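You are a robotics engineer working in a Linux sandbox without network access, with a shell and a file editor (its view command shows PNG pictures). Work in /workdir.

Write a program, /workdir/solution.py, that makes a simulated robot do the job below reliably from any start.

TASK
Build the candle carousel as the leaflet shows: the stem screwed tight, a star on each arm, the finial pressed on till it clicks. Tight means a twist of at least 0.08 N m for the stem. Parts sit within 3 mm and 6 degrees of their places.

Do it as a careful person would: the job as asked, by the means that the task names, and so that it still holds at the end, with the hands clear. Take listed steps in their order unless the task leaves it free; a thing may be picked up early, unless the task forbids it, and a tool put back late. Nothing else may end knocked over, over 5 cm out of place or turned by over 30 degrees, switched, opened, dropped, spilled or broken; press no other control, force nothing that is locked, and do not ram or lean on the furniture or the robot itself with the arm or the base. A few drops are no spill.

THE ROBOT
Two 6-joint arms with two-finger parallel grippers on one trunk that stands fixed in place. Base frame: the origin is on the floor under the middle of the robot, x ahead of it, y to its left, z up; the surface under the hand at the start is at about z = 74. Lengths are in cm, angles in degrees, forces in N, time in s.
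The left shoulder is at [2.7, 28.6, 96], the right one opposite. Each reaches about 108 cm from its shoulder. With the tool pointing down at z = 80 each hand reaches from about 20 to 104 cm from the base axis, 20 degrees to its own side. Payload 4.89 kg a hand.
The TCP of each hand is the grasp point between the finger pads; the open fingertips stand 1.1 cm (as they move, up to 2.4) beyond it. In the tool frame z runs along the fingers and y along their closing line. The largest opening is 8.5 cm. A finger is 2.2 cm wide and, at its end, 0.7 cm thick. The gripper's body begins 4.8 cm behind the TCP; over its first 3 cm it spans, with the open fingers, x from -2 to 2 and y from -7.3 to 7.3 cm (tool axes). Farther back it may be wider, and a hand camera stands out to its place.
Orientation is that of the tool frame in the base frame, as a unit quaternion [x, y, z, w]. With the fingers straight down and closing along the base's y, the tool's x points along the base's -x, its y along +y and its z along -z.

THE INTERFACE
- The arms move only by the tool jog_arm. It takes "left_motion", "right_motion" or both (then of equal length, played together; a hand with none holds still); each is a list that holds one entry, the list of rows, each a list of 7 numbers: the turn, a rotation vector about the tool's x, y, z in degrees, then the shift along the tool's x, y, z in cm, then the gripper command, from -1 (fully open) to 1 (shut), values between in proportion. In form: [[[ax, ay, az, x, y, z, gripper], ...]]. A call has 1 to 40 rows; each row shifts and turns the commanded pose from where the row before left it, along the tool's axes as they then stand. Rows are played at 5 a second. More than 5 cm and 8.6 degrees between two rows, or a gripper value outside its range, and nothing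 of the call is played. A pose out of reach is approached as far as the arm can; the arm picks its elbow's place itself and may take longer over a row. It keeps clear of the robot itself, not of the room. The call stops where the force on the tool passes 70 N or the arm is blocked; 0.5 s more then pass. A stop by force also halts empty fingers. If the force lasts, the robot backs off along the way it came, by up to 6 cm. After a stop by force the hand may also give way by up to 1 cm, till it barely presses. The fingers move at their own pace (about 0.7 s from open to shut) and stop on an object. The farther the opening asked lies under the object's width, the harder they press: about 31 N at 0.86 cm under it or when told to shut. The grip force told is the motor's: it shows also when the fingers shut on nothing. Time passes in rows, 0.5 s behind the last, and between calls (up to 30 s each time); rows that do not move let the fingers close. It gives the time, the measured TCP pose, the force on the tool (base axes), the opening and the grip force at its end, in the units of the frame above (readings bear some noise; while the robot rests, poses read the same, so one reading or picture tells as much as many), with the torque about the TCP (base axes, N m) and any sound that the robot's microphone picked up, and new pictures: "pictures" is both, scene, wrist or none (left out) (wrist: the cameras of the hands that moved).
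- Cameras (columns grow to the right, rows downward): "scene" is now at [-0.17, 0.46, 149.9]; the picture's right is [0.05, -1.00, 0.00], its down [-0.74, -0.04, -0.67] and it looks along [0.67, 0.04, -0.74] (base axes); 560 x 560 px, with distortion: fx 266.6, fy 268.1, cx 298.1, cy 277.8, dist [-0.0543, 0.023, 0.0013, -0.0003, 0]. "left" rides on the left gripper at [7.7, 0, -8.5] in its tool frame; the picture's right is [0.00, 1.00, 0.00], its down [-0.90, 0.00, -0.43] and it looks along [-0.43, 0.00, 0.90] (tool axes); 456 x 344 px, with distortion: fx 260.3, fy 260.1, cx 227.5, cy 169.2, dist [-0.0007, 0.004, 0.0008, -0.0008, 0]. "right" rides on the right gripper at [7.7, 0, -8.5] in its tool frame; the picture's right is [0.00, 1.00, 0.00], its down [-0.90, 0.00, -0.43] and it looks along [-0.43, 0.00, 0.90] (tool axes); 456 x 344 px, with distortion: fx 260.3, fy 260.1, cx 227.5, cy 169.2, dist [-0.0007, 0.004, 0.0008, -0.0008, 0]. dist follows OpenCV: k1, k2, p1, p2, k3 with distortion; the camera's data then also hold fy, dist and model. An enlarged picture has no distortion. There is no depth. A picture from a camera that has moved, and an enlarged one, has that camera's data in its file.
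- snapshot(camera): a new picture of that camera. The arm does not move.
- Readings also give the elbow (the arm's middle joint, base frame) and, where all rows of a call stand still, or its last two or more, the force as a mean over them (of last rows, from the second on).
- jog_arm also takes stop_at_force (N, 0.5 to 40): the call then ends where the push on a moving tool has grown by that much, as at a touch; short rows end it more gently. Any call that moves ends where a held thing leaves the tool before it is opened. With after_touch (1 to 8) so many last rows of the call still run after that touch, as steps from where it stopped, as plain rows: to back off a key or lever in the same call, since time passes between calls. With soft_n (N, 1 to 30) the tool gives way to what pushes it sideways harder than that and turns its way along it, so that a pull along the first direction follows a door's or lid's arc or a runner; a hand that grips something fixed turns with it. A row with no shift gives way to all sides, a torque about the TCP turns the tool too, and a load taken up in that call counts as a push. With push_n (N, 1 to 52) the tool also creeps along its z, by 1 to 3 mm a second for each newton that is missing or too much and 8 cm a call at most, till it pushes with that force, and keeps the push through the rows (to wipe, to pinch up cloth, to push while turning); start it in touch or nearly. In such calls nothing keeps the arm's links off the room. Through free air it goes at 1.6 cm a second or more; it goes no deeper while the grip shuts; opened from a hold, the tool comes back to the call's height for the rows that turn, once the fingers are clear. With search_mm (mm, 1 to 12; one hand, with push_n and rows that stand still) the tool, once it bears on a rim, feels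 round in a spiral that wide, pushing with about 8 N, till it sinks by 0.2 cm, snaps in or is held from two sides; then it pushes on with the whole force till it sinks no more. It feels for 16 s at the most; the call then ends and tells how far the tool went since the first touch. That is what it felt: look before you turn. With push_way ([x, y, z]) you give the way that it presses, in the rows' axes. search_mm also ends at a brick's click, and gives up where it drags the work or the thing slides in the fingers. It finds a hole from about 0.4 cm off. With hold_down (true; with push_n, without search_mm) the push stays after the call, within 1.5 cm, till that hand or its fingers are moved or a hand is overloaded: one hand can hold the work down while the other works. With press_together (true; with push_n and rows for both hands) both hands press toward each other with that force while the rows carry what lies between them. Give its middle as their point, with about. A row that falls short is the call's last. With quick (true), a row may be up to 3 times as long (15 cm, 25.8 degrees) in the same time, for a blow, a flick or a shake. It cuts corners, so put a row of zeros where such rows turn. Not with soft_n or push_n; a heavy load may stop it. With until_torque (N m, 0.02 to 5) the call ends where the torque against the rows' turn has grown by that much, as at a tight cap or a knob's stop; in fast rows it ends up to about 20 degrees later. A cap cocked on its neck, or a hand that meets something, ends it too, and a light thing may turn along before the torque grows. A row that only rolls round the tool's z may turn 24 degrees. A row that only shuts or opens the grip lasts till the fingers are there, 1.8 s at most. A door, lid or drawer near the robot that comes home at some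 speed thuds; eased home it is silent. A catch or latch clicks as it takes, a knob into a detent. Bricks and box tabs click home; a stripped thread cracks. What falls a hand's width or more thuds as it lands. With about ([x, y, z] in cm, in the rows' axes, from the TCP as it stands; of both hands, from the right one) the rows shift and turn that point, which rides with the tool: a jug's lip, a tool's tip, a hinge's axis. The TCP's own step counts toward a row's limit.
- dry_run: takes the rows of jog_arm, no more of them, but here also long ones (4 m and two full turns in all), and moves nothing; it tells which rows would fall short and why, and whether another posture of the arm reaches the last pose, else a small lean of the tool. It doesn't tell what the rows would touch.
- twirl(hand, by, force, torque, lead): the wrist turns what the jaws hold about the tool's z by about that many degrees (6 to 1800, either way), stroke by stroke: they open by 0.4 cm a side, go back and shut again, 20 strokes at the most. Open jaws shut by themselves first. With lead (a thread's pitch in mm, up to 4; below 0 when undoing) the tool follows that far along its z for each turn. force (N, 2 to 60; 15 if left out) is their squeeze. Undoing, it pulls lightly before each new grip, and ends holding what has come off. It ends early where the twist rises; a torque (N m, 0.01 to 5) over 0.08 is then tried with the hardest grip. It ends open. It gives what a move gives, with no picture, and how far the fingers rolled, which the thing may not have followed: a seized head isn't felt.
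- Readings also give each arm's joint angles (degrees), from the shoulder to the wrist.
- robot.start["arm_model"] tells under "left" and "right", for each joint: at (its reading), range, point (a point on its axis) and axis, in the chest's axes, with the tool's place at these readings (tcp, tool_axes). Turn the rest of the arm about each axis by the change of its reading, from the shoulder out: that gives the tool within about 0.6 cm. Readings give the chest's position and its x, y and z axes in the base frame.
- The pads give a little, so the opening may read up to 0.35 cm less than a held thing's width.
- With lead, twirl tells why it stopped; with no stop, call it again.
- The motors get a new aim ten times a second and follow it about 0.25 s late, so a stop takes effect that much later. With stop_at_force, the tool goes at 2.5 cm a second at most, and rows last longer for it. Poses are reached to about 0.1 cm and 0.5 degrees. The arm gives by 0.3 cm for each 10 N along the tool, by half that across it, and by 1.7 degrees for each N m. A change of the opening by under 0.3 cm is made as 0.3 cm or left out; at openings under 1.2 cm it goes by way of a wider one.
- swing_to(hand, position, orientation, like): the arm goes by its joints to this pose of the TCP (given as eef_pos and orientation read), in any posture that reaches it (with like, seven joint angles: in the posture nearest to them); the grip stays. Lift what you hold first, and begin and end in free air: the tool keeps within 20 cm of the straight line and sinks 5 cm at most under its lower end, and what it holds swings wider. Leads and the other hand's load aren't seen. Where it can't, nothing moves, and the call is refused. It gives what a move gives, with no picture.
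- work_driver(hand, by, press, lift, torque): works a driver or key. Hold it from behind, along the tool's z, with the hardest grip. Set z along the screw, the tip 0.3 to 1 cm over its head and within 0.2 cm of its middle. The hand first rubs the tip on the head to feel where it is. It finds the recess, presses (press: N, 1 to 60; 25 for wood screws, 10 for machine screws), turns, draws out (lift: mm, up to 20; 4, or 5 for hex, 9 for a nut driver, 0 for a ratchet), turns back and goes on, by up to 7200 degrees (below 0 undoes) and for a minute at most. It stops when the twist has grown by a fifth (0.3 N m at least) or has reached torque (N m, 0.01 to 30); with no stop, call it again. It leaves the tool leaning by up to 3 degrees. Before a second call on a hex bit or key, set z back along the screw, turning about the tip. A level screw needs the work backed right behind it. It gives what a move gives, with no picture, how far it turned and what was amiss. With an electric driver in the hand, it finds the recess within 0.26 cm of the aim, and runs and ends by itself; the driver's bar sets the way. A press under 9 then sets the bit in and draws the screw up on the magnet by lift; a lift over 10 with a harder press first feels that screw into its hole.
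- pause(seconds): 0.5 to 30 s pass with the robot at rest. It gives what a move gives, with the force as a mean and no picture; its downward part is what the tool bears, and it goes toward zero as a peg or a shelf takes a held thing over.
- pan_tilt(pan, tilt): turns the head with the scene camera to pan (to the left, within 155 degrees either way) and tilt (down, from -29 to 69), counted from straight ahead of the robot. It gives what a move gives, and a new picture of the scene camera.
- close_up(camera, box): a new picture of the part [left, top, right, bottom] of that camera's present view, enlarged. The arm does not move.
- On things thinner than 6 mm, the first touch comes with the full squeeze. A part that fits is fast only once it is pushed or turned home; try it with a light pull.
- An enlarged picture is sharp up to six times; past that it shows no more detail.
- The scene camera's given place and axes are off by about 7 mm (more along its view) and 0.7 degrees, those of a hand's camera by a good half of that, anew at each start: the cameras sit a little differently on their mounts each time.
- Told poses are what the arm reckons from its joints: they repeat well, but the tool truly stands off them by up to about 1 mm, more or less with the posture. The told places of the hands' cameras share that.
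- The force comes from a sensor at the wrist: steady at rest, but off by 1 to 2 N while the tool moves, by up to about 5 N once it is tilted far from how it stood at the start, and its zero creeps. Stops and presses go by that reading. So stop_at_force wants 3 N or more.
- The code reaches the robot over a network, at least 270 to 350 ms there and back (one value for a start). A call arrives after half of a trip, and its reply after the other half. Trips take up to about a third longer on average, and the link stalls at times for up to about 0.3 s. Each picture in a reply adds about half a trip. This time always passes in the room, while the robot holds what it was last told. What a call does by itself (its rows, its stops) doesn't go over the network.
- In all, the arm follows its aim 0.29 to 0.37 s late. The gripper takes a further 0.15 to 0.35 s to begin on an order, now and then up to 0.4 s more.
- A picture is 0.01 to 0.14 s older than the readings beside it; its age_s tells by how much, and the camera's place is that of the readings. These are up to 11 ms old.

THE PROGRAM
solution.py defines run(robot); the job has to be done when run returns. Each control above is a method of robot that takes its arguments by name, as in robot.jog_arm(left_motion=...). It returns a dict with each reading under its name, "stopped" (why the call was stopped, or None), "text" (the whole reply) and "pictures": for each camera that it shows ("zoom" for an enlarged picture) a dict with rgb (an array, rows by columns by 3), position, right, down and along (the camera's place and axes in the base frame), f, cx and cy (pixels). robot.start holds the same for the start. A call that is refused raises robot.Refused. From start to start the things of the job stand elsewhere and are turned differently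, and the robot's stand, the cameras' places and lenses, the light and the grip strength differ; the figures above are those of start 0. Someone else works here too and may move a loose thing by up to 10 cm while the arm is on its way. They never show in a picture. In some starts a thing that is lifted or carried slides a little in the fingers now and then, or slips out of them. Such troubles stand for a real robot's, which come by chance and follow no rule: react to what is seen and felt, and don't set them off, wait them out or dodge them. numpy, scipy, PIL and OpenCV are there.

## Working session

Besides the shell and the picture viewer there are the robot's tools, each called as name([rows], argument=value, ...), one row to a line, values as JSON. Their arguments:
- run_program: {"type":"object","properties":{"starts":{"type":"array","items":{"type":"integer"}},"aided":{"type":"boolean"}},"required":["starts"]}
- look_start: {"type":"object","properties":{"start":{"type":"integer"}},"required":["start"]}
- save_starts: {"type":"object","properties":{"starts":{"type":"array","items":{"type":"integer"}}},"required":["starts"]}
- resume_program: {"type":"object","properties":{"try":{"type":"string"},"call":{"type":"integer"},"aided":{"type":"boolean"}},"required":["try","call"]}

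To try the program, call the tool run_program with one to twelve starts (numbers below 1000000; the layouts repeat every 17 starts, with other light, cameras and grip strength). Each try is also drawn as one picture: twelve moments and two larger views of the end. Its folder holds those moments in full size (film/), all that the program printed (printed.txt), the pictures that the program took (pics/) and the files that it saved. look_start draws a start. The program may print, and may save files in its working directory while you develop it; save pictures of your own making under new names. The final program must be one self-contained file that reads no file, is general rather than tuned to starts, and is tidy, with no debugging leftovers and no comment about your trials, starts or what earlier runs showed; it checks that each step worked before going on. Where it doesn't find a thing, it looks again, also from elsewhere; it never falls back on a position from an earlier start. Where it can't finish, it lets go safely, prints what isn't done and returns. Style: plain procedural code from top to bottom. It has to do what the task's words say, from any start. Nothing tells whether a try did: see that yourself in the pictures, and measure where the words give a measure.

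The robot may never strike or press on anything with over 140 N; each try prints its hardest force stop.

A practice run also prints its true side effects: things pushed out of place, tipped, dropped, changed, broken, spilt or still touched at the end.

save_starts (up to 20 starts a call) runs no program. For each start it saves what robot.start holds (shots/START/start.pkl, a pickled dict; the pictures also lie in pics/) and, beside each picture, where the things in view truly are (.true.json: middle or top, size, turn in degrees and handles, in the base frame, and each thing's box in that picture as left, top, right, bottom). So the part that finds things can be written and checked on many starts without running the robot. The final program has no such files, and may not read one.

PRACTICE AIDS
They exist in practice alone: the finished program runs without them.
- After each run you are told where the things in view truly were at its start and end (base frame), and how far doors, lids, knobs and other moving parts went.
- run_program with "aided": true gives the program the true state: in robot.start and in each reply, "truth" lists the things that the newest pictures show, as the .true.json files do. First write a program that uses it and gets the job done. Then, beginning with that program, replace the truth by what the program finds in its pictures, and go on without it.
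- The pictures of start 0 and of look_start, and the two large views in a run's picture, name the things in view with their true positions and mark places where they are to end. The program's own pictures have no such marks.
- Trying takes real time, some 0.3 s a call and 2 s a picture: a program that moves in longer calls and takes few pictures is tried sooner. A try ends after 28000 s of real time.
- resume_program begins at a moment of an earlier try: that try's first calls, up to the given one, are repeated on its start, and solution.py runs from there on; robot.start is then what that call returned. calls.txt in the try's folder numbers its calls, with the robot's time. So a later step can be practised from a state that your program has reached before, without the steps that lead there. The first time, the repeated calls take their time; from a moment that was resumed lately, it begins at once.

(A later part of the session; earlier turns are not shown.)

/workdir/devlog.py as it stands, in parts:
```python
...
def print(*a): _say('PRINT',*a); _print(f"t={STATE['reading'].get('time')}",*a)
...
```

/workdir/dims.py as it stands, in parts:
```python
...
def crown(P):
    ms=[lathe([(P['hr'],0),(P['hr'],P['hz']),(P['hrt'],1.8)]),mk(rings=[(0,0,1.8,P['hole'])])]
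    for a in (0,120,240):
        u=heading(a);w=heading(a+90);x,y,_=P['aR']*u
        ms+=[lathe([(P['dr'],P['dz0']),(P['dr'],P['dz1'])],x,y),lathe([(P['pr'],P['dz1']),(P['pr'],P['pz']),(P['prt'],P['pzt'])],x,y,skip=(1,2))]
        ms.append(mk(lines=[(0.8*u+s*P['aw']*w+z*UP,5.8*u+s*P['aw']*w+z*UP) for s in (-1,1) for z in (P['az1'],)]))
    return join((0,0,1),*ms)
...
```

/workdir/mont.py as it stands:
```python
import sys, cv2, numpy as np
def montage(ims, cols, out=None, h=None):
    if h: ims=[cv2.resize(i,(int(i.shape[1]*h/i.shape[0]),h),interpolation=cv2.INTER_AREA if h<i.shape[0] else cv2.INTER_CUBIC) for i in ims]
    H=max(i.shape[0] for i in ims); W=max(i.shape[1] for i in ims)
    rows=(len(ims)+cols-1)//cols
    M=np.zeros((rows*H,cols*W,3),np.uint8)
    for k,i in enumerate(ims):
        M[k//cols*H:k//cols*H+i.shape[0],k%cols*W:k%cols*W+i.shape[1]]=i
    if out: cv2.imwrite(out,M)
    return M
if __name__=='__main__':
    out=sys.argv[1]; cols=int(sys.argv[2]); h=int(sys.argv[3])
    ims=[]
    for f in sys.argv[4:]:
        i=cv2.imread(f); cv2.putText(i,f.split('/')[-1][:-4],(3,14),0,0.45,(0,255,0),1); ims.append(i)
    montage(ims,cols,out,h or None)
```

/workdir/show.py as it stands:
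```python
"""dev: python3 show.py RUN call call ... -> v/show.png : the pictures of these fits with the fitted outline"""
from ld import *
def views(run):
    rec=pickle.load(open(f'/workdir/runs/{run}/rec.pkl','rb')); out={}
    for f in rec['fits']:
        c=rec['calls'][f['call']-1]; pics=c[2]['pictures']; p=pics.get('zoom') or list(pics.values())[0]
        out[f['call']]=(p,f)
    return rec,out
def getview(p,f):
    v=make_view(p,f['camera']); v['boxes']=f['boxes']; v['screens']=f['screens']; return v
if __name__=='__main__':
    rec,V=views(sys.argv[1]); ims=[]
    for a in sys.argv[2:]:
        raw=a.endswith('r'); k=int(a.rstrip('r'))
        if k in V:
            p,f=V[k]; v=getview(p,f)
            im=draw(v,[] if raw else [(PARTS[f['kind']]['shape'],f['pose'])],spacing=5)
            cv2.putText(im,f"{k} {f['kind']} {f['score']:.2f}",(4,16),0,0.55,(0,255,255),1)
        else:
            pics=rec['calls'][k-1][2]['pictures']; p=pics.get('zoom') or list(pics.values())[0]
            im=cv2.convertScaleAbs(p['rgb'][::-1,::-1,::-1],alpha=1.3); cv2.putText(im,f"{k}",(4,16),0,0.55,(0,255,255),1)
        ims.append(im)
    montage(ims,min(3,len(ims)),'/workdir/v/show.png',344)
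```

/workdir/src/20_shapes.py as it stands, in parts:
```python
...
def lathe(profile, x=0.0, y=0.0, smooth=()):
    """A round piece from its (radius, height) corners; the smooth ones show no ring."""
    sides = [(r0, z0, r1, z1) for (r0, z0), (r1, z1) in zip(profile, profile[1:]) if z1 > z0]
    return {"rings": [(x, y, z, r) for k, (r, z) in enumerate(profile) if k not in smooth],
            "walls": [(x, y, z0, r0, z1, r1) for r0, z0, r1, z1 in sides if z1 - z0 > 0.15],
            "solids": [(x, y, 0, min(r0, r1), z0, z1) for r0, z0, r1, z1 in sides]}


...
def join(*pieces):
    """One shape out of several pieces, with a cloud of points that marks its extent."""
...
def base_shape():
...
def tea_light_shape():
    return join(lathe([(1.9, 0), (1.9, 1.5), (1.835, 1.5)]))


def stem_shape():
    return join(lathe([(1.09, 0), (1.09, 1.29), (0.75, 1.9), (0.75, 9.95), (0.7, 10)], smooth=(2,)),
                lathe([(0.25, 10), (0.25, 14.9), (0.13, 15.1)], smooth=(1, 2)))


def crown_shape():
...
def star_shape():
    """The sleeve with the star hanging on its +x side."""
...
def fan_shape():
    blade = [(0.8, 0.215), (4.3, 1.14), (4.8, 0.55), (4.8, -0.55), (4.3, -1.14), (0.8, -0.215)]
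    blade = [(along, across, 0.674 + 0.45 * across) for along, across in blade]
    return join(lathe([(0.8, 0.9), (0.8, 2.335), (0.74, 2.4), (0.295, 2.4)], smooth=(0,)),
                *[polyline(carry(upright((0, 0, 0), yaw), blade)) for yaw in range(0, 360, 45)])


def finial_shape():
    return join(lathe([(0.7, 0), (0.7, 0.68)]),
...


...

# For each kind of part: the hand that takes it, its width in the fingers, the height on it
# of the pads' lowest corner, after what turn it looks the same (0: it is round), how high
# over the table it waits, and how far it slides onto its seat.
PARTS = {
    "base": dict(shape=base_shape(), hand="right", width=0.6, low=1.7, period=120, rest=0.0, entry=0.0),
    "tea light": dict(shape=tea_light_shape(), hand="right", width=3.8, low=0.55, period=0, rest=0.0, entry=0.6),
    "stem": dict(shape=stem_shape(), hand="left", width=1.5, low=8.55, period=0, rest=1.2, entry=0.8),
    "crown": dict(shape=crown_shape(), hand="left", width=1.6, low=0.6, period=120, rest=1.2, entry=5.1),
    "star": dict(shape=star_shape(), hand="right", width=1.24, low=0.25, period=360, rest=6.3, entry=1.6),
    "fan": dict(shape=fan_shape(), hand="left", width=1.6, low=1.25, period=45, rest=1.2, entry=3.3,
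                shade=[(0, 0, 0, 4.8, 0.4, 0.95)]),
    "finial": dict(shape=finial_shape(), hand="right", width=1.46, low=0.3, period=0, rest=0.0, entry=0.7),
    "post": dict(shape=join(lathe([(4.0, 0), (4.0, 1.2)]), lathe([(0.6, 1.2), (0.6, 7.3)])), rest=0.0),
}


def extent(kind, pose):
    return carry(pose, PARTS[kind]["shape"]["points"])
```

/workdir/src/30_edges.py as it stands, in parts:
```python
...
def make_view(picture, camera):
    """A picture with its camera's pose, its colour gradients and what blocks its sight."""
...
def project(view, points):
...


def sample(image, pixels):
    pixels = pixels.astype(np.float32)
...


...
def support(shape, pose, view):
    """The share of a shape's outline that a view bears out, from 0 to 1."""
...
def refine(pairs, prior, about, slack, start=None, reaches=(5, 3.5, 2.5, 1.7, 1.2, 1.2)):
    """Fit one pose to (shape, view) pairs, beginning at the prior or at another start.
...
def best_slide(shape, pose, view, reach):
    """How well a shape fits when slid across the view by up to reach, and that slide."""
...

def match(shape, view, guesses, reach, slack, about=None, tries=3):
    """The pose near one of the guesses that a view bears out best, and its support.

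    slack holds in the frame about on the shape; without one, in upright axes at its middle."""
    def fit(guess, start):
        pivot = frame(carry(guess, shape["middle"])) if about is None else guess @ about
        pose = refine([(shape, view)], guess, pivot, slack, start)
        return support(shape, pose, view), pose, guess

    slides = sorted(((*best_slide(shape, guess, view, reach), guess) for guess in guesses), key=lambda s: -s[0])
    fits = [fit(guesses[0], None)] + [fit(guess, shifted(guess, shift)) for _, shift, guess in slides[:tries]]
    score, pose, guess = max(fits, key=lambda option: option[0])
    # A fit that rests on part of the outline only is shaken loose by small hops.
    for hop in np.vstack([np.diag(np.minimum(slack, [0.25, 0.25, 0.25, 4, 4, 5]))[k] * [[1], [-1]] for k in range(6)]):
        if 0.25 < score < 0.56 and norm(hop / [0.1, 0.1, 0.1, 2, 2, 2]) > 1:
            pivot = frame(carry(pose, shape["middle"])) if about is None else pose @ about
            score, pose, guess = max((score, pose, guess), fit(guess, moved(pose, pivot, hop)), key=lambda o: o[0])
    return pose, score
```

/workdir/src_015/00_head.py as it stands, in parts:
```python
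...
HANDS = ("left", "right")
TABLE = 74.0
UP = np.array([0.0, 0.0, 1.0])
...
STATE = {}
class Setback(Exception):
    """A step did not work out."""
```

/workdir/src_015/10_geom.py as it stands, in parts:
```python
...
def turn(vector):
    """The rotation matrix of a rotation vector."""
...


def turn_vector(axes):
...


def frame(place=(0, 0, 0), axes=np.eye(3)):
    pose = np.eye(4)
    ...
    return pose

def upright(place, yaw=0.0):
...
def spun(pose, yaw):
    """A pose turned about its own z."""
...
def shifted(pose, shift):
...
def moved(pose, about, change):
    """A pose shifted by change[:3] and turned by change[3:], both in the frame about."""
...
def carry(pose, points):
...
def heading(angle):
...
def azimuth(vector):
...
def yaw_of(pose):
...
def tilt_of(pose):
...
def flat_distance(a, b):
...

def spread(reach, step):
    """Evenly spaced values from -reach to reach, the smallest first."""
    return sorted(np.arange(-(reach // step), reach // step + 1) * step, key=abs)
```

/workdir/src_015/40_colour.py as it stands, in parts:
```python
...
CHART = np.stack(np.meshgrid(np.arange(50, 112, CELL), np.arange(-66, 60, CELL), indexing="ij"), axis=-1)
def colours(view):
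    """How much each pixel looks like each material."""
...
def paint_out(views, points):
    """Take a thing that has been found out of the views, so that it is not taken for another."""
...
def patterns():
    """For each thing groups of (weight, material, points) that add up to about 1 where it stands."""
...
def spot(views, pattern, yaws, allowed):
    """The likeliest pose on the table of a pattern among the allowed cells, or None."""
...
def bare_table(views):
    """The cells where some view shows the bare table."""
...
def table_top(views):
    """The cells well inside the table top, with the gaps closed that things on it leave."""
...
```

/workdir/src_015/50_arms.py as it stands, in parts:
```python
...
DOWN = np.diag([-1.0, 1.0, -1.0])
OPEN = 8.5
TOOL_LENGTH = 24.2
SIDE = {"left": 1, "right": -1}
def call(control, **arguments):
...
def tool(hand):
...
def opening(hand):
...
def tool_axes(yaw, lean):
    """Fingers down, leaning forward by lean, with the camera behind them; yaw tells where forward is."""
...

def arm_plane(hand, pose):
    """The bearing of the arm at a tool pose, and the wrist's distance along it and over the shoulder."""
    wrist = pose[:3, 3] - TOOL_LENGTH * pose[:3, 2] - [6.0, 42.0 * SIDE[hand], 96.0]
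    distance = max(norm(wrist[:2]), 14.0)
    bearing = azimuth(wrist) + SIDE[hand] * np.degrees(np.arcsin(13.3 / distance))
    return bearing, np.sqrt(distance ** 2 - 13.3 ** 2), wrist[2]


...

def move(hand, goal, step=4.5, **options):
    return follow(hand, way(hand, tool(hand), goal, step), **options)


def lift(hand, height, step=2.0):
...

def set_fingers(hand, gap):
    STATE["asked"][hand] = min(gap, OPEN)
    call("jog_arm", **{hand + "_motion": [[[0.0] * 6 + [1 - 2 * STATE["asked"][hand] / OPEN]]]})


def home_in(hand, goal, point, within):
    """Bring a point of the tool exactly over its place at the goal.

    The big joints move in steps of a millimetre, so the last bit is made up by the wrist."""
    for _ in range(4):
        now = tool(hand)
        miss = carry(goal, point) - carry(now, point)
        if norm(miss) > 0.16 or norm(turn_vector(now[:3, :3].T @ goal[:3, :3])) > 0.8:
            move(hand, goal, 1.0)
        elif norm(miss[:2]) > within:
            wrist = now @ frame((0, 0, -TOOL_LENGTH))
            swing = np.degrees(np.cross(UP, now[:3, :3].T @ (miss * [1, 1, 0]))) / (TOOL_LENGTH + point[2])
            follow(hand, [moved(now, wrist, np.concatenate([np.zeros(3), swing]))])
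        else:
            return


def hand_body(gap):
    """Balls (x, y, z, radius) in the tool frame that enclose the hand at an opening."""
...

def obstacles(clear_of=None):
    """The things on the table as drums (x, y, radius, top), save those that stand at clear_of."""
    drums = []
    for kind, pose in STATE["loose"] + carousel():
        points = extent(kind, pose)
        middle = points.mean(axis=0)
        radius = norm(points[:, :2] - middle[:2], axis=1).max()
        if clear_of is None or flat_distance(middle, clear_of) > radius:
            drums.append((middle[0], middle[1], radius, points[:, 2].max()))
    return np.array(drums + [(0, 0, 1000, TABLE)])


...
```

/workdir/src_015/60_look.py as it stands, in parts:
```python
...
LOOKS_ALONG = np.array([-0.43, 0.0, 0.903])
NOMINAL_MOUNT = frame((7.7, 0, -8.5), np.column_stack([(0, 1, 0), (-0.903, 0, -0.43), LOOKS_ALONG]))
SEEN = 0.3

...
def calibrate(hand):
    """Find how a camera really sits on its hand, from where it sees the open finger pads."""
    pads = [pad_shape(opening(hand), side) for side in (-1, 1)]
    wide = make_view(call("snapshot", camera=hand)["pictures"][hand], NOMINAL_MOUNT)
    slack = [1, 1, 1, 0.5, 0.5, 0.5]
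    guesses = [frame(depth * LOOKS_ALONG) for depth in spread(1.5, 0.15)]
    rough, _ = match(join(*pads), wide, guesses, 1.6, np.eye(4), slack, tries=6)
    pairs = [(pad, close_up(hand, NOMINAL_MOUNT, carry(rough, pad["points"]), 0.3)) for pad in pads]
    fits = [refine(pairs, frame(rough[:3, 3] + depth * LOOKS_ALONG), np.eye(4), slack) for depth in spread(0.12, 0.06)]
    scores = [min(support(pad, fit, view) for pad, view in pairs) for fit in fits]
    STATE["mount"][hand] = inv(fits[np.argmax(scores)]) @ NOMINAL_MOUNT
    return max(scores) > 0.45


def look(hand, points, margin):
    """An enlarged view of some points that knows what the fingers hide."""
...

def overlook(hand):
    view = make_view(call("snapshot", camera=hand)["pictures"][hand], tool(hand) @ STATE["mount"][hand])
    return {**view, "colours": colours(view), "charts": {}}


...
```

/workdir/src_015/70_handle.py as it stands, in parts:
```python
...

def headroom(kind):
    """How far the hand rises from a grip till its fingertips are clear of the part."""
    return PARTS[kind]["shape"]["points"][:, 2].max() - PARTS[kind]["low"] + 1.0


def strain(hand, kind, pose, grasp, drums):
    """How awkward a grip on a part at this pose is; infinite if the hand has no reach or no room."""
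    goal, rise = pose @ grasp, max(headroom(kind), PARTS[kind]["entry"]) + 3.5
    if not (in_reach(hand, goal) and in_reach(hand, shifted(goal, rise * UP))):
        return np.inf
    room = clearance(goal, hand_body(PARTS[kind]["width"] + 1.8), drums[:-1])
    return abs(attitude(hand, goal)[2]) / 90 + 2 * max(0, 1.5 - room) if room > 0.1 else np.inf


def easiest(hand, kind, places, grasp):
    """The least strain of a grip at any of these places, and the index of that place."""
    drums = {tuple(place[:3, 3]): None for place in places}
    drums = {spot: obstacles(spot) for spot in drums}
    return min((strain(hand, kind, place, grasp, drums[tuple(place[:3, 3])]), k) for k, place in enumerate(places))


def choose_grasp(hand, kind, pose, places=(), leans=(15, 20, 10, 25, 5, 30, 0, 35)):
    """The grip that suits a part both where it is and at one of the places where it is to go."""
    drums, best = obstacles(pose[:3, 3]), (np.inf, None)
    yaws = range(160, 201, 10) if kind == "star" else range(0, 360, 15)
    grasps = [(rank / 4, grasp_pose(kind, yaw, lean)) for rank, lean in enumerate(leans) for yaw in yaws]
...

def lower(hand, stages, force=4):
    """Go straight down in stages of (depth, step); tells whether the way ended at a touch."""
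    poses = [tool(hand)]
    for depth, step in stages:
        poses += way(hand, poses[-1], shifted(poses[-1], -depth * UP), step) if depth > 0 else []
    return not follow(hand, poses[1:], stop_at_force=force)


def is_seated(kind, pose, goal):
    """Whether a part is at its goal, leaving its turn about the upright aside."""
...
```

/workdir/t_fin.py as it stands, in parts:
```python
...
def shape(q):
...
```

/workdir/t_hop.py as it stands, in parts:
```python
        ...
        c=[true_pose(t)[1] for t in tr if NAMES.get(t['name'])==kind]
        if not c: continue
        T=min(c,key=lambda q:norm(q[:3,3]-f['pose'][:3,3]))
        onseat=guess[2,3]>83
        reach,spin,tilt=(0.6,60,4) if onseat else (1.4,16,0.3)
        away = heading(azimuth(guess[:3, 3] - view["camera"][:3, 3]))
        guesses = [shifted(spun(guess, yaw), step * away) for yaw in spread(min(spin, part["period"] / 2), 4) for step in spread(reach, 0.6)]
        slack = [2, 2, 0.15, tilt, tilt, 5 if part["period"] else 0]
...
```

```bash
cd /workdir && grep -n -B12 -A3 "does not sit" runs/015_start7/log.txt | cut -c1-190 | head -40
```

```text
115-[134|326.5]    sight crown 0.66 (71.26 -1.93 85.63) yaw 35.7 tilt 0.2 d (-0.11 -0.03 -0.02) (-0.1 0.2 -0.1) 0.6s
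116-[135|326.5]    measure_load star 0.54 (79.69 -1.35 92.76) yaw 35.2 tilt 0.5 d (-0.03 0.03 -0.02) (0.5 0.2 -0.9) 1.0s
117-[135|326.5]    measure_load star 0.54 (79.70 -1.33 92.79) yaw 35.2 tilt 0.6 d (-0.01 0.04 0.01) (0.4 0.4 -0.9) 0.8s
118-[137|333.6] home_in miss (-0.012 -0.010 0.030)
119-[138|338.6]     jog_arm r (76.59 1.90 88.44) F (0.1 -0.7 0.7) gap 1.2 stopped in row 20 (right hand): the force on the tool changed by as much as was asked; the 
120-[139|338.6]    measure_load star 0.59 (76.52 1.78 85.69) yaw 35.6 tilt 0.7 d (-0.00 -0.00 -0.00) (-0.1 0.0 -0.0) 0.9s
121-[139|338.6]    measure_load star 0.58 (76.53 1.80 85.71) yaw 35.6 tilt 0.7 d (0.01 0.01 0.02) (-0.1 0.2 -0.0) 1.7s
122-[139|338.6] is_seated star True d (0.06 -0.03 -0.33) tilt 0.7 dyaw -0.1
123-[140|342.4] set_fingers 2.2 -> 2.21 F(0.3 -0.8 -0.2)
124-[142|344.2]    sight crown 0.57 (71.14 -1.99 85.53) yaw 35.1 tilt 1.6 d (-0.12 -0.07 -0.10) (-1.2 0.9 -0.6) 0.5s
125-[143|344.2]    sight star 0.48 (76.66 1.92 85.89) yaw 17.5 tilt 0.8 d (0.28 0.19 -0.14) (0.3 0.8 -17.6) 0.7s
126-[143|344.2] is_seated star False d (0.28 0.19 -0.14) tilt 0.8 dyaw -17.6
127:[143|344.2] PRINT Setback: the star does not sit in its place.
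128-[146|351.5] survey sta(94.2 -35.8) sta(94.0 -28.8) sta(93.8 -21.8) bas(71.6 -1.6) fan(87.2 35.2) fin(88.8 -42.4)
129-[146|351.5] choose_grasp star att (1 -15 7)
130-[148|356.1]    sight star 0.14 (93.27 -35.29 80.27) yaw 164.2 tilt 0.0 d (-0.98 0.50 -0.03) (0.0 0.0 -17.8) 0.5s
```

```bash
cd /workdir && python3 - <<'E'
p='src/30_edges.py'; s=open(p).read()
a=s.index('def match(')
s=s[:a]+'''def match(shape, view, guesses, reach, slack, about=None, tries=3):
    """The pose near one of the guesses that a view bears out best, and its support.

    slack holds in the frame about on the shape; without one, in upright axes at its middle."""
    def pivot(pose):
        return frame(carry(pose, shape["middle"])) if about is None else pose @ about

    def fit(guess, start):
        pose = refine([(shape, view)], guess, pivot(guess), slack, start)
        return support(shape, pose, view), pose, guess

    slides = sorted(((*best_slide(shape, guess, view, reach), guess) for guess in guesses), key=first, reverse=True)
    best = max([fit(guesses[0], None)] + [fit(guess, shifted(guess, shift)) for _, shift, guess in slides[:tries]],
               key=first)
    # A fit that rests on part of the outline only is shaken loose by small turns.
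    for hop in np.diag([0, 0, 0, 3, 3, 5] * (np.array(slack) > 2))[3:]:
        for sign in (1, -1) if hop.any() and best[0] > 0.25 else ():
            best = max(best, fit(best[2], moved(best[1], pivot(best[1]), sign * hop)), key=first)
    return best[1], best[0]


'''
open(p,'w').write(s)
p='src/10_geom.py'; s=open(p).read()
s=s.replace('''def spread(''','''def first(option):
    return option[0]


def spread(''')
open(p,'w').write(s)
p='t_hop.py'; s=open(p).read()
s=s.replace("""guesses = [shifted(spun(guess, yaw), step * away) for yaw in spread(min(spin, part["period"] / 2), 4) for step in spread(reach, 0.6)]""",
"""guesses = [shifted(guess@frame(axes=turn([0,tip,0])@turn([0,0,yaw])), step * away) for yaw in spread(min(spin, part["period"] / 2), 4) for step in spread(reach, 0.6) for tip in spread(tilt,2 if kind=='star' else 9)]""")
s=s.replace("if not c: continue","if not c: print('no truth',run,k); continue").replace("(0.6,60,4) if","(0.6,60 if kind=='crown' else 24,4) if")
open(p,'w').write(s)
E
python3 t_hop.py star crown
```

```text
015_start12 151 star 0.40 -> 0.68 [0.04 0.02 0.22] [0.05 0.15 0.07] -0.3 3.7 0.7s
015_start3 157 star 0.41 -> 0.70 [0.01 0.1  0.26] [0.02 0.22 0.08] 0.2 3.9 0.7s
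015_start6 173 star 0.38 -> 0.68 [-0.02  0.02  0.12] [-0.02  0.2   0.04] 0.1 4.1 0.7s
015_start7 143 star 0.48 -> 0.67 [0.22 0.13 0.19] [0.14 0.04 0.12] -0.2 3.8 1.1s
crown 65 [0.58 0.58] [0.45 0.46]
star 56 [0.59 0.6 ] [0.38 0.51]
```

```bash
cd /workdir && python3 - <<'E'
p='src/20_shapes.py'; s=open(p).read()
a=s.index('# For each kind of part:')
s=s[:a]+'''# For each kind of part: the hand that takes it, its width in the fingers, the height on it
# of the pads' lowest corner, after what turn it looks the same (period; 0 if it is round) and
# fits again (pitch), how high over the table it waits, how far it slides onto its seat, and
# at what tilts it can lie.
PARTS = {
    "base": dict(shape=base_shape(), width=0.6, low=1.7, period=120, rest=0.0, entry=0.0),
    "tea light": dict(shape=tea_light_shape(), hand="right", width=3.8, low=0.55, period=0, pitch=15,
                      rest=0.0, entry=0.6, lies=(0, 90)),
    "stem": dict(shape=stem_shape(), hand="left", width=1.5, low=8.55, period=0, pitch=15,
                 rest=1.2, entry=0.8, lies=(0, 92)),
    "crown": dict(shape=crown_shape(), hand="left", width=1.6, low=0.6, period=120, pitch=120,
                  rest=1.2, entry=5.1, lies=(0,)),
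    "star": dict(shape=star_shape(), hand="right", width=1.24, low=0.25, period=360, pitch=360,
                 rest=6.3, entry=1.6, lies=(90, -71)),
    "fan": dict(shape=fan_shape(), hand="left", width=1.6, low=1.25, period=45, pitch=15,
                rest=1.2, entry=3.3, lies=(0,), shade=[(0, 0, 0, 4.8, 0.4, 0.95)]),
    "finial": dict(shape=finial_shape(), hand="right", width=1.46, low=0.3, period=0, pitch=15,
                   rest=0.0, entry=0.7, lies=(0, 90)),
    "plank": dict(shape=join(lathe([(4.0, 0), (4.0, 1.2)])), rest=0.0),
    "post": dict(shape=join(lathe([(0.6, 1.2), (0.6, 7.3)])), rest=0.0),
}


def extent(kind, pose):
    return carry(pose, PARTS[kind]["shape"]["points"])


def middle_of(kind, pose):
    return carry(pose, PARTS[kind]["shape"]["middle"])


def is_lying(pose):
    return tilt_of(pose) > 25


'''
open(p,'w').write(s)

p='src/50_arms.py'; s=open(p).read()
a=s.index('def arm_plane('); b=s.index('def move(')
s=s[:a]+'''def shoulder(hand):
    return np.array([6.0, 42.0 * SIDE[hand], 96.0])


def attitude(hand, pose):
    """The bearing of the arm at a tool pose, and the pitch, side swing and roll of its wrist."""
    wrist = pose[:3, 3] - TOOL_LENGTH * pose[:3, 2] - shoulder(hand)
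    bearing = azimuth(wrist) + SIDE[hand] * np.degrees(np.arcsin(13.3 / max(norm(wrist[:2]), 14.0)))
    wrist_turn = Rotation.from_matrix(turn([0, 0, -bearing]) @ pose[:3, :3] @ DOWN)
    return np.array([bearing, *wrist_turn.as_euler("YXZ", degrees=True)])


def bearing_to(hand, place):
    return attitude(hand, frame(place, DOWN))[0]


def wrist_joint(hand, pose):
    """Where the first two axes of the wrist meet at a tool pose."""
    bearing, pitch, _, _ = attitude(hand, pose)
    return pose[:3, 3] - TOOL_LENGTH * pose[:3, 2] - turn([0, 0, bearing]) @ turn([0, pitch, 0]) @ [10, 0, 0]


def in_reach(hand, pose):
    bearing, _, swing, roll = attitude(hand, pose)
    joint = wrist_joint(hand, pose)
    stretch = np.hypot((joint - shoulder(hand)) @ heading(bearing), joint[2] - shoulder(hand)[2])
    return stretch < 80.3 and joint[2] > TABLE + 10 and abs(swing) < 62 and abs(roll) < 166


def is_steep(pose):
    """Whether a tool pose leans too far for its camera to look down on the work."""
    return pose[2, 2] > -0.8


def way(hand, start, goal, step=4.5):
    """Poses on the straight way to a goal, along which the wrist never rolls through its stop."""
    angles, shift = attitude(hand, start), goal[:3, 3] - start[:3, 3]
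    change = attitude(hand, goal) - angles
    count = int(max(1, np.ceil(norm(shift) / step), np.ceil(np.abs(change).sum() / max(2.7, 1.8 * step))))
    poses = []
    for share in np.arange(1, count + 1) / count:
        bearing, *wrist = angles + share * change
        axes = turn([0, 0, bearing]) @ Rotation.from_euler("YXZ", wrist, degrees=True).as_matrix() @ DOWN
        poses.append(frame(start[:3, 3] + share * shift, axes))
    return poses


def follow(hand, poses, **options):
    """Take the tool through these poses; tells whether it got through without being stopped."""
    steps = [inv(before) @ after for before, after in zip([tool(hand)] + poses, poses + poses[-1:])]
    grip = 1 - 2 * STATE["asked"][hand] / OPEN
    rows = [[*map(float, turn_vector(step[:3, :3])), *map(float, step[:3, 3]), grip] for step in steps]
    for row in range(0, len(rows), 40):
        stopped = call("jog_arm", **{hand + "_motion": [rows[row:row + 40]]}, **options)["stopped"]
        check_grip(hand)
        if stopped:
            return False
    return True


'''+s[b:]
s=s.replace('''def set_fingers(hand, gap):''','''def lower(hand, stages, force=4):
    """Go straight down in stages of (depth, step); tells whether the way ended at a touch."""
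    poses = [tool(hand)]
    for depth, step in stages:
        poses += way(hand, poses[-1], shifted(poses[-1], -depth * UP), step) if depth > 0 else []
    return len(poses) > 1 and not follow(hand, poses[1:], stop_at_force=force)


def set_fingers(hand, gap):''')
s=s.replace('''def home_in(hand''','''def headroom(kind):
    """How far the hand rises from a grip till its fingertips are clear of the part."""
    return PARTS[kind]["shape"]["points"][:, 2].max() - PARTS[kind]["low"] + 1.0


def let_go(hand):
    kind, held = STATE["held"][hand]
    STATE["held"][hand], STATE["last seen"] = None, tool(hand) @ held
    set_fingers(hand, max(opening(hand), PARTS[kind]["width"]) + 1.0)
    lift(hand, headroom(kind) + 3.0)


def check_grip(hand):
    """If the load has slipped, set down what the fingers still have of it, and let go."""
    load = STATE["held"][hand]
    if load and opening(hand) < PARTS[load[0]]["width"] - 0.3:
        if opening(hand) > 0.15:
            STATE["held"][hand] = None
            lower(hand, [(tool(hand)[2, 3] - TABLE - 2.7, 0.3)])
            STATE["held"][hand] = load
        let_go(hand)
        raise Setback(f"the {load[0]} slipped out of the fingers")


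def home_in(hand''')
s=s.replace('''            wrist = now @ frame((0, 0, -TOOL_LENGTH))
            swing = np.degrees(np.cross(UP, now[:3, :3].T @ (miss * [1, 1, 0]))) / (TOOL_LENGTH + point[2])
            follow(hand, [moved(now, wrist, np.concatenate([np.zeros(3), swing]))])
''','''            joint, (bearing, pitch, _, _) = wrist_joint(hand, now), attitude(hand, now)
            axes = turn([0, 0, bearing]) @ turn([0, pitch, 0])[:, :2]
            levers = np.radians(np.cross(axes.T, carry(now, point) - joint))[:, :2]
            swing = np.clip(np.linalg.lstsq(levers.T, miss[:2], rcond=0.3)[0], -0.6, 0.6)
            follow(hand, [moved(now, frame(joint), [0, 0, 0, *axes @ swing])])
''')
a=s.index('def obstacles(')
s=s[:a]+'''def body(hand):
    """Balls in the tool frame that enclose the hand as it is, and its load."""
    balls = hand_body(max(opening(hand), STATE["asked"][hand]))
    load = STATE["held"][hand]
    return np.vstack([balls, np.pad(extent(*load), ((0, 0), (0, 1)))]) if load else balls


def carousel():
    """The kinds and poses of the base and of the parts that are on it."""
    if STATE["base"] is None:
        return []
    return [("base", STATE["base"])] + [(kind, STATE["base"] @ seat) for kind, seat in STATE["built"]]


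def obstacles(clear_of=None):
    """The things on the table as drums (x, y, radius, top), save those that stand at clear_of; last the table."""
    drums = []
    for kind, pose in STATE["loose"] + carousel():
        points, middle = extent(kind, pose), middle_of(kind, pose)
        radius = norm(points[:, :2] - middle[:2], axis=1).max()
        if clear_of is None or flat_distance(middle, clear_of) > radius:
            drums.append((middle[0], middle[1], radius, points[:, 2].max()))
    return np.array(drums + [(0, 0, 1000, TABLE)])


def clearance(pose, balls, drums):
    """The least gap between balls that ride with the tool and the drums."""
    centres, radii = carry(pose, balls[:, :3])[:, None], balls[:, 3:]
    beside = norm(centres[..., :2] - drums[:, :2], axis=2) - drums[:, 2]
    above = centres[..., 2] - drums[:, 3]
    outside = np.hypot(np.maximum(beside, 0), np.maximum(above, 0))
    return float(np.min(outside - radii, initial=np.inf))


def travel(hand, goal, gap=None):
    """Go to a goal in free air, rising over what is in the way. A load stays low for as long as it can."""
    start, drums, loaded = tool(hand), obstacles(), STATE["held"][hand] is not None
    if gap is not None and not loaded:
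        STATE["asked"][hand] = min(gap, OPEN)
    line, balls, levels = [start] + way(hand, start, goal, 1.5), body(hand), []
    for pose in line:
        level = min(pose[2, 3], start[2, 3]) if loaded else pose[2, 3]
        while level < 116 and clearance(shifted(pose, (level - pose[2, 3]) * UP), balls, drums) < 1.5:
            level += 0.5
        levels.append(level)
    levels = [max(levels[max(k - 1, 0):k + 2]) for k in range(len(line))]
    levels = np.minimum(np.maximum.accumulate(levels), np.maximum.accumulate(levels[::-1])[::-1])
    corners = [start] + [shifted(pose, (level - pose[2, 3]) * UP) for pose, level in zip(line, levels)] + [goal]
    poses = [pose for before, after in zip(corners, corners[1:]) for pose in way(hand, before, after, 1.5)]
    if not follow(hand, poses[::-2 if loaded else -3][::-1]) or norm(tool(hand)[:3, 3] - goal[:3, 3]) > 1.0:
        raise Setback(f"the {hand} hand did not get where it was sent")


def lookouts(hand):
    """Poses from which a hand overlooks the table; it waits at the first."""
    places = [(70, 29, 109, -4, 9), (74, 12, 106, 0, 5), (62, 36, 104, -10, 15), (84, 26, 101, 0, 10)]
    return [frame((x, SIDE[hand] * y, z), tool_axes(SIDE[hand] * yaw, lean)) for x, y, z, yaw, lean in places]


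def park(hand):
    travel(hand, lookouts(hand)[0], OPEN)


'''
open(p,'w').write(s)
E
cat > t_kin.py <<'E'
from ld import *
err=[]
for run in ['015_start4','015_start12']:
    rec=pickle.load(open(f'runs/{run}/rec.pkl','rb'))
    for c,a,r in rec['calls'][::7]:
        if 'left_eef_pos' not in r: continue
        STATE['reading']=r
        for h in HANDS:
            q=r[h+'_joint angles']; at=attitude(h,tool(h))
            err.append([h=='left',*at,*q])
err=np.array(err)
for s in (0,1):
    e=err[err[:,0]==s]; print(np.unique(e[:,1:].round(0),axis=0)[::4])
E
python3 t_kin.py
```

```text
[[ -12.  -15.   -1.   -3.  -12.   52.    0.   76.  144.   91.    3.]
 [  -5.  -14.    4.   16.   -5.   56.    0.   57.  128.   86.  -16.]
 [   0.  -15.    0.    1.    0.   56.    0.   59.  129.   90.   -1.]
 [   0.    0.    0.   -0.   -0.   16.    0.   80.   97.   90.   -0.]
 [  10.  -14.    5.   20.   10.   41.    0.   99.  154.   85.  -20.]
 [  17.  -15.    0.   -0.   16.   52.    0.   60.  127.   90.    0.]
 [  20.  -15.    2.    7.   20.   50.    0.   79.  144.   88.   -7.]
 [  21.  -15.    1.    4.   21.   34.    0.   82.  130.   89.   -4.]
 [  23.  -20.   -3.  -10.   23.   45.    0.   90.  156.   93.   10.]
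 [  24.  -14.   -3.  -10.   24.   29.    0.   94.  137.   93.   10.]
 [  30.    9.  -12. -126.   30.   56.    0.   43.   90.  102.  126.]]
[[-28.  -9.  11.  50.  28.  40.   0.  69. 118. 100.  50.]
 [-25. -15.   1.   4.  24.  36.   0.  76. 127.  91.   4.]
 [-25. -15.   1.   5.  24.  36.   0.  76. 128.  91.   5.]
 [-24.  -0.   0.   4.  24.  43.   0.  56.  99.  90.   4.]
 [  0.  -9.  -1.  -5.  -0.  16.   0.  83. 107.  89.  -4.]
 [  1.  -9.  -1.  -5.  -1.  16.   0.  83. 107.  89.  -5.]]
```

```bash
cd /workdir && python3 - <<'E'
p='src/50_arms.py'; s=open(p).read()
a=s.index('def let_go('); b=s.index('def home_in(')
s=s[:a]+'''def let_go(hand, set_down=False):
    kind, held = STATE["held"][hand]
    STATE["held"][hand] = None
    if set_down:
        lower(hand, [(tool(hand)[2, 3] - TABLE - 2.7, 0.3)])
    STATE["left at"] = tool(hand) @ held
    set_fingers(hand, max(opening(hand), PARTS[kind]["width"]) + 1.0)
    lift(hand, headroom(kind) + 3.0)


def check_grip(hand):
    """If the load has slipped, set down what the fingers still have of it, and let go."""
    load = STATE["held"][hand]
    if load and opening(hand) < PARTS[load[0]]["width"] - 0.3:
        let_go(hand, set_down=opening(hand) > 0.15)
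        raise Setback(f"the {load[0]} slipped out of the fingers")


'''+s[b:]
open(p,'w').write(s)

p='src/60_look.py'; s=open(p).read()
s=s.replace("SEEN = 0.3","SEEN, PLAINLY_SEEN = 0.35, 0.48")
s=s.replace("match(join(*pads), wide, guesses, 1.6, np.eye(4), slack, tries=6)","match(join(*pads), wide, guesses, 1.6, slack, np.eye(4), tries=6)")
a=s.index('def overlook(')
s=s[:a]+'''def viewpoint(hand, place, distance, swing=0):
    """A pose in reach and in free air from which the hand's camera looks at a place."""
    balls, drums = body(hand), obstacles()
    for back in np.arange(distance, 45, 3):
        for lean in (10, 20, 30, 40):
            axes = tool_axes(bearing_to(hand, place) + swing, lean)
            pose = frame(place - axes @ (NOMINAL_MOUNT[:3, 3] + back * LOOKS_ALONG), axes)
            if in_reach(hand, pose) and clearance(pose, balls, drums) > 1.5:
                return pose
    raise Setback(f"the {hand} hand cannot get a view of the place")


def overlook(hand):
    view = make_view(call("snapshot", camera=hand)["pictures"][hand], tool(hand) @ STATE["mount"][hand])
    return {**view, "colours": colours(view), "charts": {}}


def survey():
    """Spot the things on the table from where the hands are; returns the views."""
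    views, built = [overlook(hand) for hand in HANDS], [kind for kind, _ in STATE["built"]]
    STATE["bare"], STATE["loose"], allowed = bare_table(views), [], table_top(views)
    for kind, count, yaws in (("stand", 1, range(90, 270, 4)), ("base", 1, [0]), ("tea light", 3, [0]),
                              ("fan", 1, [0]), ("stem", 1, [0]), ("crown", 1, range(0, 120, 6)), ("finial", 1, [0])):
        for _ in range(count - built.count(kind)):
            pose = spot(views, patterns()[kind], yaws, allowed)
            if pose is None:
                break
            found = [(kind, pose)] if kind != "stand" else [
                (name, pose @ frame((0, y, 0))) for name in ("plank", "post", "star") for y in (7, 0, -7)]
            for name, place in found:
                STATE["loose"].append((name, shifted(place, PARTS[name]["rest"] * UP)))
                paint_out(views, extent(*STATE["loose"][-1]))
            for name, place in carousel() if kind == "base" else ():
                paint_out(views, extent(name, place) + pose[:3, 3] - STATE["base"][:3, 3])
    return views


def overview():
    """Park both hands and survey the table; returns the views."""
    for hand in HANDS:
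        park(hand)
    return survey()


def sightings(hand, kind):
    """Where things of a kind have been spotted. When these are used up, look again, also from elsewhere."""
    for lookout in [None] + lookouts(hand):
        if lookout is not None:
            travel(hand, lookout, OPEN)
            survey()
        yield from [pose for name, pose in STATE["loose"] if name == kind]


def forget(pose):
    STATE["loose"] = [thing for thing in STATE["loose"] if thing[1] is not pose]


def screens(hand, kind, pose):
    """The solids that may hide a part: those of the carousel and of the hand's load, but not its own."""
    things = carousel()
    if STATE["held"][hand]:
        things.append((STATE["held"][hand][0], tool(hand) @ STATE["held"][hand][1]))
    things = [thing for thing in things if thing[0] != kind or norm(thing[1][:3, 3] - pose[:3, 3]) > 1.5]
    return [(place, PARTS[name]["shape"]["solids"] + PARTS[name].get("shade", [])) for name, place in things]


def look_at(hand, kind, pose, margin):
    """An enlarged view of a part that knows what hides it."""
    return {**look(hand, extent(kind, pose), margin), "screens": screens(hand, kind, pose)}


def slack_of(kind, pose, tilt):
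    """How far a measured part may be off the guess, in upright axes."""
    if is_lying(pose):
        return [2, 2, 0.15, tilt, tilt, 5]
    return [2, 2, 0.15, tilt, tilt, 5 if PARTS[kind]["period"] else 0]


def sight(hand, kind, guess, reach, spin=0.0, tilt=0.3, least=SEEN):
    """Measure a part that is within reach of a guess, spun and tilted by up to so much; None if it isn't there."""
    yaws = spread(spin if is_lying(guess) else min(spin, PARTS[kind]["period"] / 2), 4)
    view = look_at(hand, kind, guess, reach + (1.0 if kind == "star" else 0.4))
    away = heading(azimuth(guess[:3, 3] - view["camera"][:3, 3]))
    guesses = [moved(guess @ frame(axes=turn([0, tip, 0])), frame(guess[:3, 3]), [*step * away, 0, 0, yaw])
               for yaw in yaws for step in spread(reach, 0.6) for tip in spread(tilt if kind == "star" else 0, 2)]
    pose, score = match(PARTS[kind]["shape"], view, guesses, reach, slack_of(kind, guess, tilt))
    return pose if score > least else None


def measure_load(hand):
    """Measure how the part lies in the fingers now, since it may have slid; returns its pose."""
    kind, held = STATE["held"][hand]
    part, pose = PARTS[kind], tool(hand) @ held
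    view = look_at(hand, kind, pose, 0.9)
    about = upright((part["low"] + 0.6) * UP, azimuth(held[1, :3]) - 90)
    guesses = [moved(pose, pose @ about, [0, 0, -drop, 0, tip, yaw])
               for tip in spread(20, 4) for yaw in spread(12 if part["period"] else 0, 4) for drop in (0, 0.4)]
    slack = np.array([1, 0.05, 1, 1, 10, 4 if part["period"] else 0])
    fit = match(part["shape"], view, guesses, 0.9, slack, about)
    if kind in ("stem", "star", "finial"):
        # One camera tells the distance of a slim part poorly, so that is kept unless another fits clearly better.
        ray = carry(inv(pose @ about), view["camera"][:3, 3])
        slack[2 if abs(ray[2]) > 1.4 * abs(ray[0]) else 0] = 0.003
        kept = match(part["shape"], view, guesses, 0.9, slack, about)
        fit = fit if fit[1] > kept[1] + 0.1 else kept
    if fit[1] < SEEN:
        raise Setback(f"the {kind} can't be made out in the fingers")
    STATE["held"][hand] = (kind, inv(tool(hand)) @ fit[0])
    return fit[0]


def seat_of(kind):
    """Where a part that has been put on sits, in the frame of the base; None before that."""
    return next((seat for name, seat in STATE["built"] if name == kind), None)


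def note_seat(kind, seat):
    """Note where a part on the base sits now; the stars go round with the crown."""
    change, riders = seat @ inv(seat_of(kind)), ("crown", "star") if kind == "crown" else (kind,)
    STATE["built"] = [(name, change @ old if name in riders else old) for name, old in STATE["built"]]


def measure_base(hand):
    """Measure the base again, together with the stem once that is tight; tells whether it is still there."""
    pose = sight(hand, "base", STATE["base"], 0.6, spin=4, tilt=0.1)
    if pose is None:
        return False
    STATE["base"] = pose
    if STATE["tight"]:
        stem = pose @ seat_of("stem")
        stem = refine([(PARTS["stem"]["shape"], look_at(hand, "stem", stem, 0.6))], stem, stem,
                      [0.02, 0.02, 0.02, 0.2, 0.2, 0], reaches=(3, 2, 1.2, 1.2))
        STATE["base"] = stem @ inv(seat_of("stem"))
    return True


def measure_crown(hand):
    """Measure the crown on the stem, where it spins and rocks freely; tells whether it is still there."""
    pose = sight(hand, "crown", STATE["base"] @ seat_of("crown"), 0.5, spin=60, tilt=3)
    if pose is not None:
        note_seat("crown", inv(STATE["base"]) @ pose)
    return pose is not None


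def find_base(hand):
    """Find the base, wherever it has been moved to."""
    yaw = 0 if STATE["base"] is None else yaw_of(STATE["base"])
    for guess in sightings(hand, "base"):
        forget(guess)
        STATE["base"] = upright(guess[:3, 3], yaw)
        travel(hand, viewpoint(hand, guess[:3, 3], 24))
        pose = sight(hand, "base", STATE["base"], 1.8, spin=60, tilt=0.1)
        if pose is not None:
            STATE["base"] = pose
            return
    raise Setback("the base was not found")


'''
open(p,'w').write(s)
E
cat > src/65_stray.py <<'E'
# ---------------------------------------------------------------- finding parts that got away


def changed_places(views):
    """The places where these views differ from those at the start of the step, the plainest first."""
    total, near = np.zeros(CHART.shape[:2], np.float32), np.ones((3, 3), np.uint8)
    for before, now in zip(STATE["views before"], views):
        old, new = (np.log(cv2.GaussianBlur(view["rgb"], (0, 0), 1.0) + 8) for view in (before, now))
        old, new = (colour - 0.6 * colour.mean(axis=2, keepdims=True) for colour in (old, new))
        change = norm(np.maximum(0, np.maximum(new - cv2.dilate(old, near), cv2.erode(old, near) - new)), axis=2)
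        for kind, pose in STATE["taken"] + [thing for thing in carousel() if thing[0] in ("crown", "star")]:
            blank(change, project(now, extent(kind, pose)))
        for kind, pose in [thing for thing in carousel() if thing[0] == "tea light"]:
            blank(change, project(now, extent(kind, pose)))
        total = np.maximum(total, sample(change, project(now, np.dstack([CHART, 0 * total + TABLE + 0.8]))))
    total, places = cv2.GaussianBlur(np.minimum(total, 0.3), (0, 0), 2.5), []
    while len(places) < 5 and total.max() > 0.015:
        place = CHART[np.unravel_index(np.argmax(total), total.shape)]
        total[norm(CHART - place, axis=2) < 4.5] = 0
        places.append(np.array([*place, TABLE + 0.8]))
    return places
E
cat > t_chg.py <<'E'
from ld import *
run=sys.argv[1]
rec=pickle.load(open(f'runs/{run}/rec.pkl','rb'))
for k,(c,a,r) in enumerate(rec['calls']):
    if 'left_eef_pos' in r: last=r
    if c=='snapshot': h=a['camera']; print(k+1,h,np.round(last[h+'_eef_pos'],2),end=' | ')
E
python3 t_chg.py 015_start6 | cut -c1-1500; echo; python3 t_chg.py 015_start11 | cut -c1-1500; sed -n 1,200p src/40_colour.py | grep -n "def paint_out" -A10
```

```text
3 left [ 69.98  28.97 108.99] | 9 right [ 70.   -28.97 109.03] | 13 left [ 70.    28.99 109.  ] | 14 right [ 69.96 -29.04 108.96] | 151 left [ 70.12  28.96 109.1 ] | 152 right [ 69.91 -28.99 108.99] | 197 left [ 70.11  28.98 109.12] | 198 right [ 69.9  -28.98 108.92] | 206 left [ 70.11  28.99 109.12] | 207 right [ 73.99 -12.01 106.05] | 215 left [ 70.11  29.   109.11] | 216 right [ 62.02 -36.04 104.08] | 224 left [ 70.11  28.99 109.11] | 225 right [ 84.03 -25.95 101.05] | 233 left [ 70.1   29.01 109.12] | 234 right [ 69.98 -28.91 108.99] | 242 left [ 70.12  28.95 109.1 ] | 243 right [ 69.99 -29.07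 108.95] | 251 left [ 70.11  28.99 109.12] | 252 right [ 74.04 -12.05 106.09] | 260 left [ 70.11  28.98 109.11] | 261 right [ 62.12 -36.1  104.07] | 269 left [ 70.11  29.02 109.1 ] | 270 right [ 83.98 -26.03 100.95] | 278 left [ 70.12  29.01 109.1 ] | 279 right [ 69.89 -29.05 108.85] | 287 left [ 70.12  28.97 109.09] | 288 right [ 70.12 -28.96 109.05] | 296 left [ 70.11  28.99 109.11] | 297 right [ 73.94 -11.96 106.02] | 305 left [ 70.11  29.   109.1 ] | 306 right [ 62.02 -36.21 103.98] | 314 left [ 70.11  28.98 109.09] | 315 right [ 83.99 -25.92 100.97] | 323 left [ 70.1   28.98 109.11] | 324 right [ 69.99 -28.99 108.85] | 332 left [ 70.1  29.  109.1] | 333 right [ 70.   -28.92 108.98] | 341 left [ 70.09  29.01 109.12] | 342 right [ 73.97 -12.   105.98] | 350 left [ 70.11  28.98 109.11] | 351 right [ 61.91 -36.01 103.98] | 359 left [ 70.1   29.02 109.11] | 360 right [ 84.03 -25.99 1

3 left [ 70.01  28.99 108.98] | 9 right [ 69.98 -28.94 108.93] | 13 left [ 69.97  28.98 109.01] | 14 right [ 69.99 -29.05 109.03] | 27 left [ 69.96  28.95 109.05] | 28 right [ 69.96 -29.01 108.97] | 30 left [ 69.96  28.97 109.04] | 31 right [ 69.97 -29.01 108.97] | 160 left [ 69.96  29.05 108.98] | 161 right [ 69.93 -28.98 109.01] | 209 left [ 69.93  29.05 108.99] | 210 right [ 70.02 -29.04 108.83] | 218 left [ 69.92  29.08 109.  ] | 219 right [ 73.9  -12.08 105.97] | 227 left [ 69.96  29.04 108.98] | 228 right [ 62.02 -36.07 104.12] | 236 left [ 69.95  29.06 108.99] | 237 right [ 83.95 -26.09 101.01] | 245 left [ 69.95  29.07 108.99] | 246 right [ 69.93 -28.9  108.93] | 254 left [ 69.96  29.02 108.97] | 255 right [ 70.07 -29.1  108.93] | 263 left [ 69.96  29.06 108.99] | 264 right [ 73.92 -12.13 106.03] | 272 left [ 69.93  29.05 109.  ] | 273 right [ 62.1  -36.18 103.97] | 281 left [ 69.92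  29.08 109.  ] | 282 right [ 83.9  -26.04 101.03] | 290 left [ 69.94  29.1  109.  ] | 291 right [ 70.09 -29.16 109.  ] | 299 left [ 69.97  29.05 108.99] | 300 right [ 70.07 -29.04 109.1 ] | 308 left [ 69.95  29.06 109.  ] | 309 right [ 74.02 -11.91 105.97] | 317 left [ 69.96  29.07 109.  ] | 318 right [ 62.03 -36.05 103.89] | 326 left [ 69.95  29.08 108.98] | 327 right [ 83.96 -26.03 101.04] | 335 left [ 69.94  29.05 109.  ] | 336 right [ 70.12 -29.08 109.06] | 344 left [ 69.94  29.08 109.  ] | 345 right [ 69.97 -28.94 108.99] | 353 left [ 69.94  29.07 109.01] | 354 right [ 74.07 -12.02 10
31:def paint_out(views, points):
32-    """Take a thing that has been found out of the views, so that it is not taken for another."""
33-    for view in views:
34-        hull = cv2.convexHull(np.round(np.clip(project(view, points), -2000, 2000)).astype(np.int32))
35-        for material in ("wax", "brass", "warm"):
36-            cv2.fillConvexPoly(view["colours"][material], hull, 0)
37-            cv2.polylines(view["colours"][material], [hull], True, 0, 5)
38-        view["charts"] = {}
39-
40-
41-def circle(radius, height, angles=range(0, 360, 30)):
```

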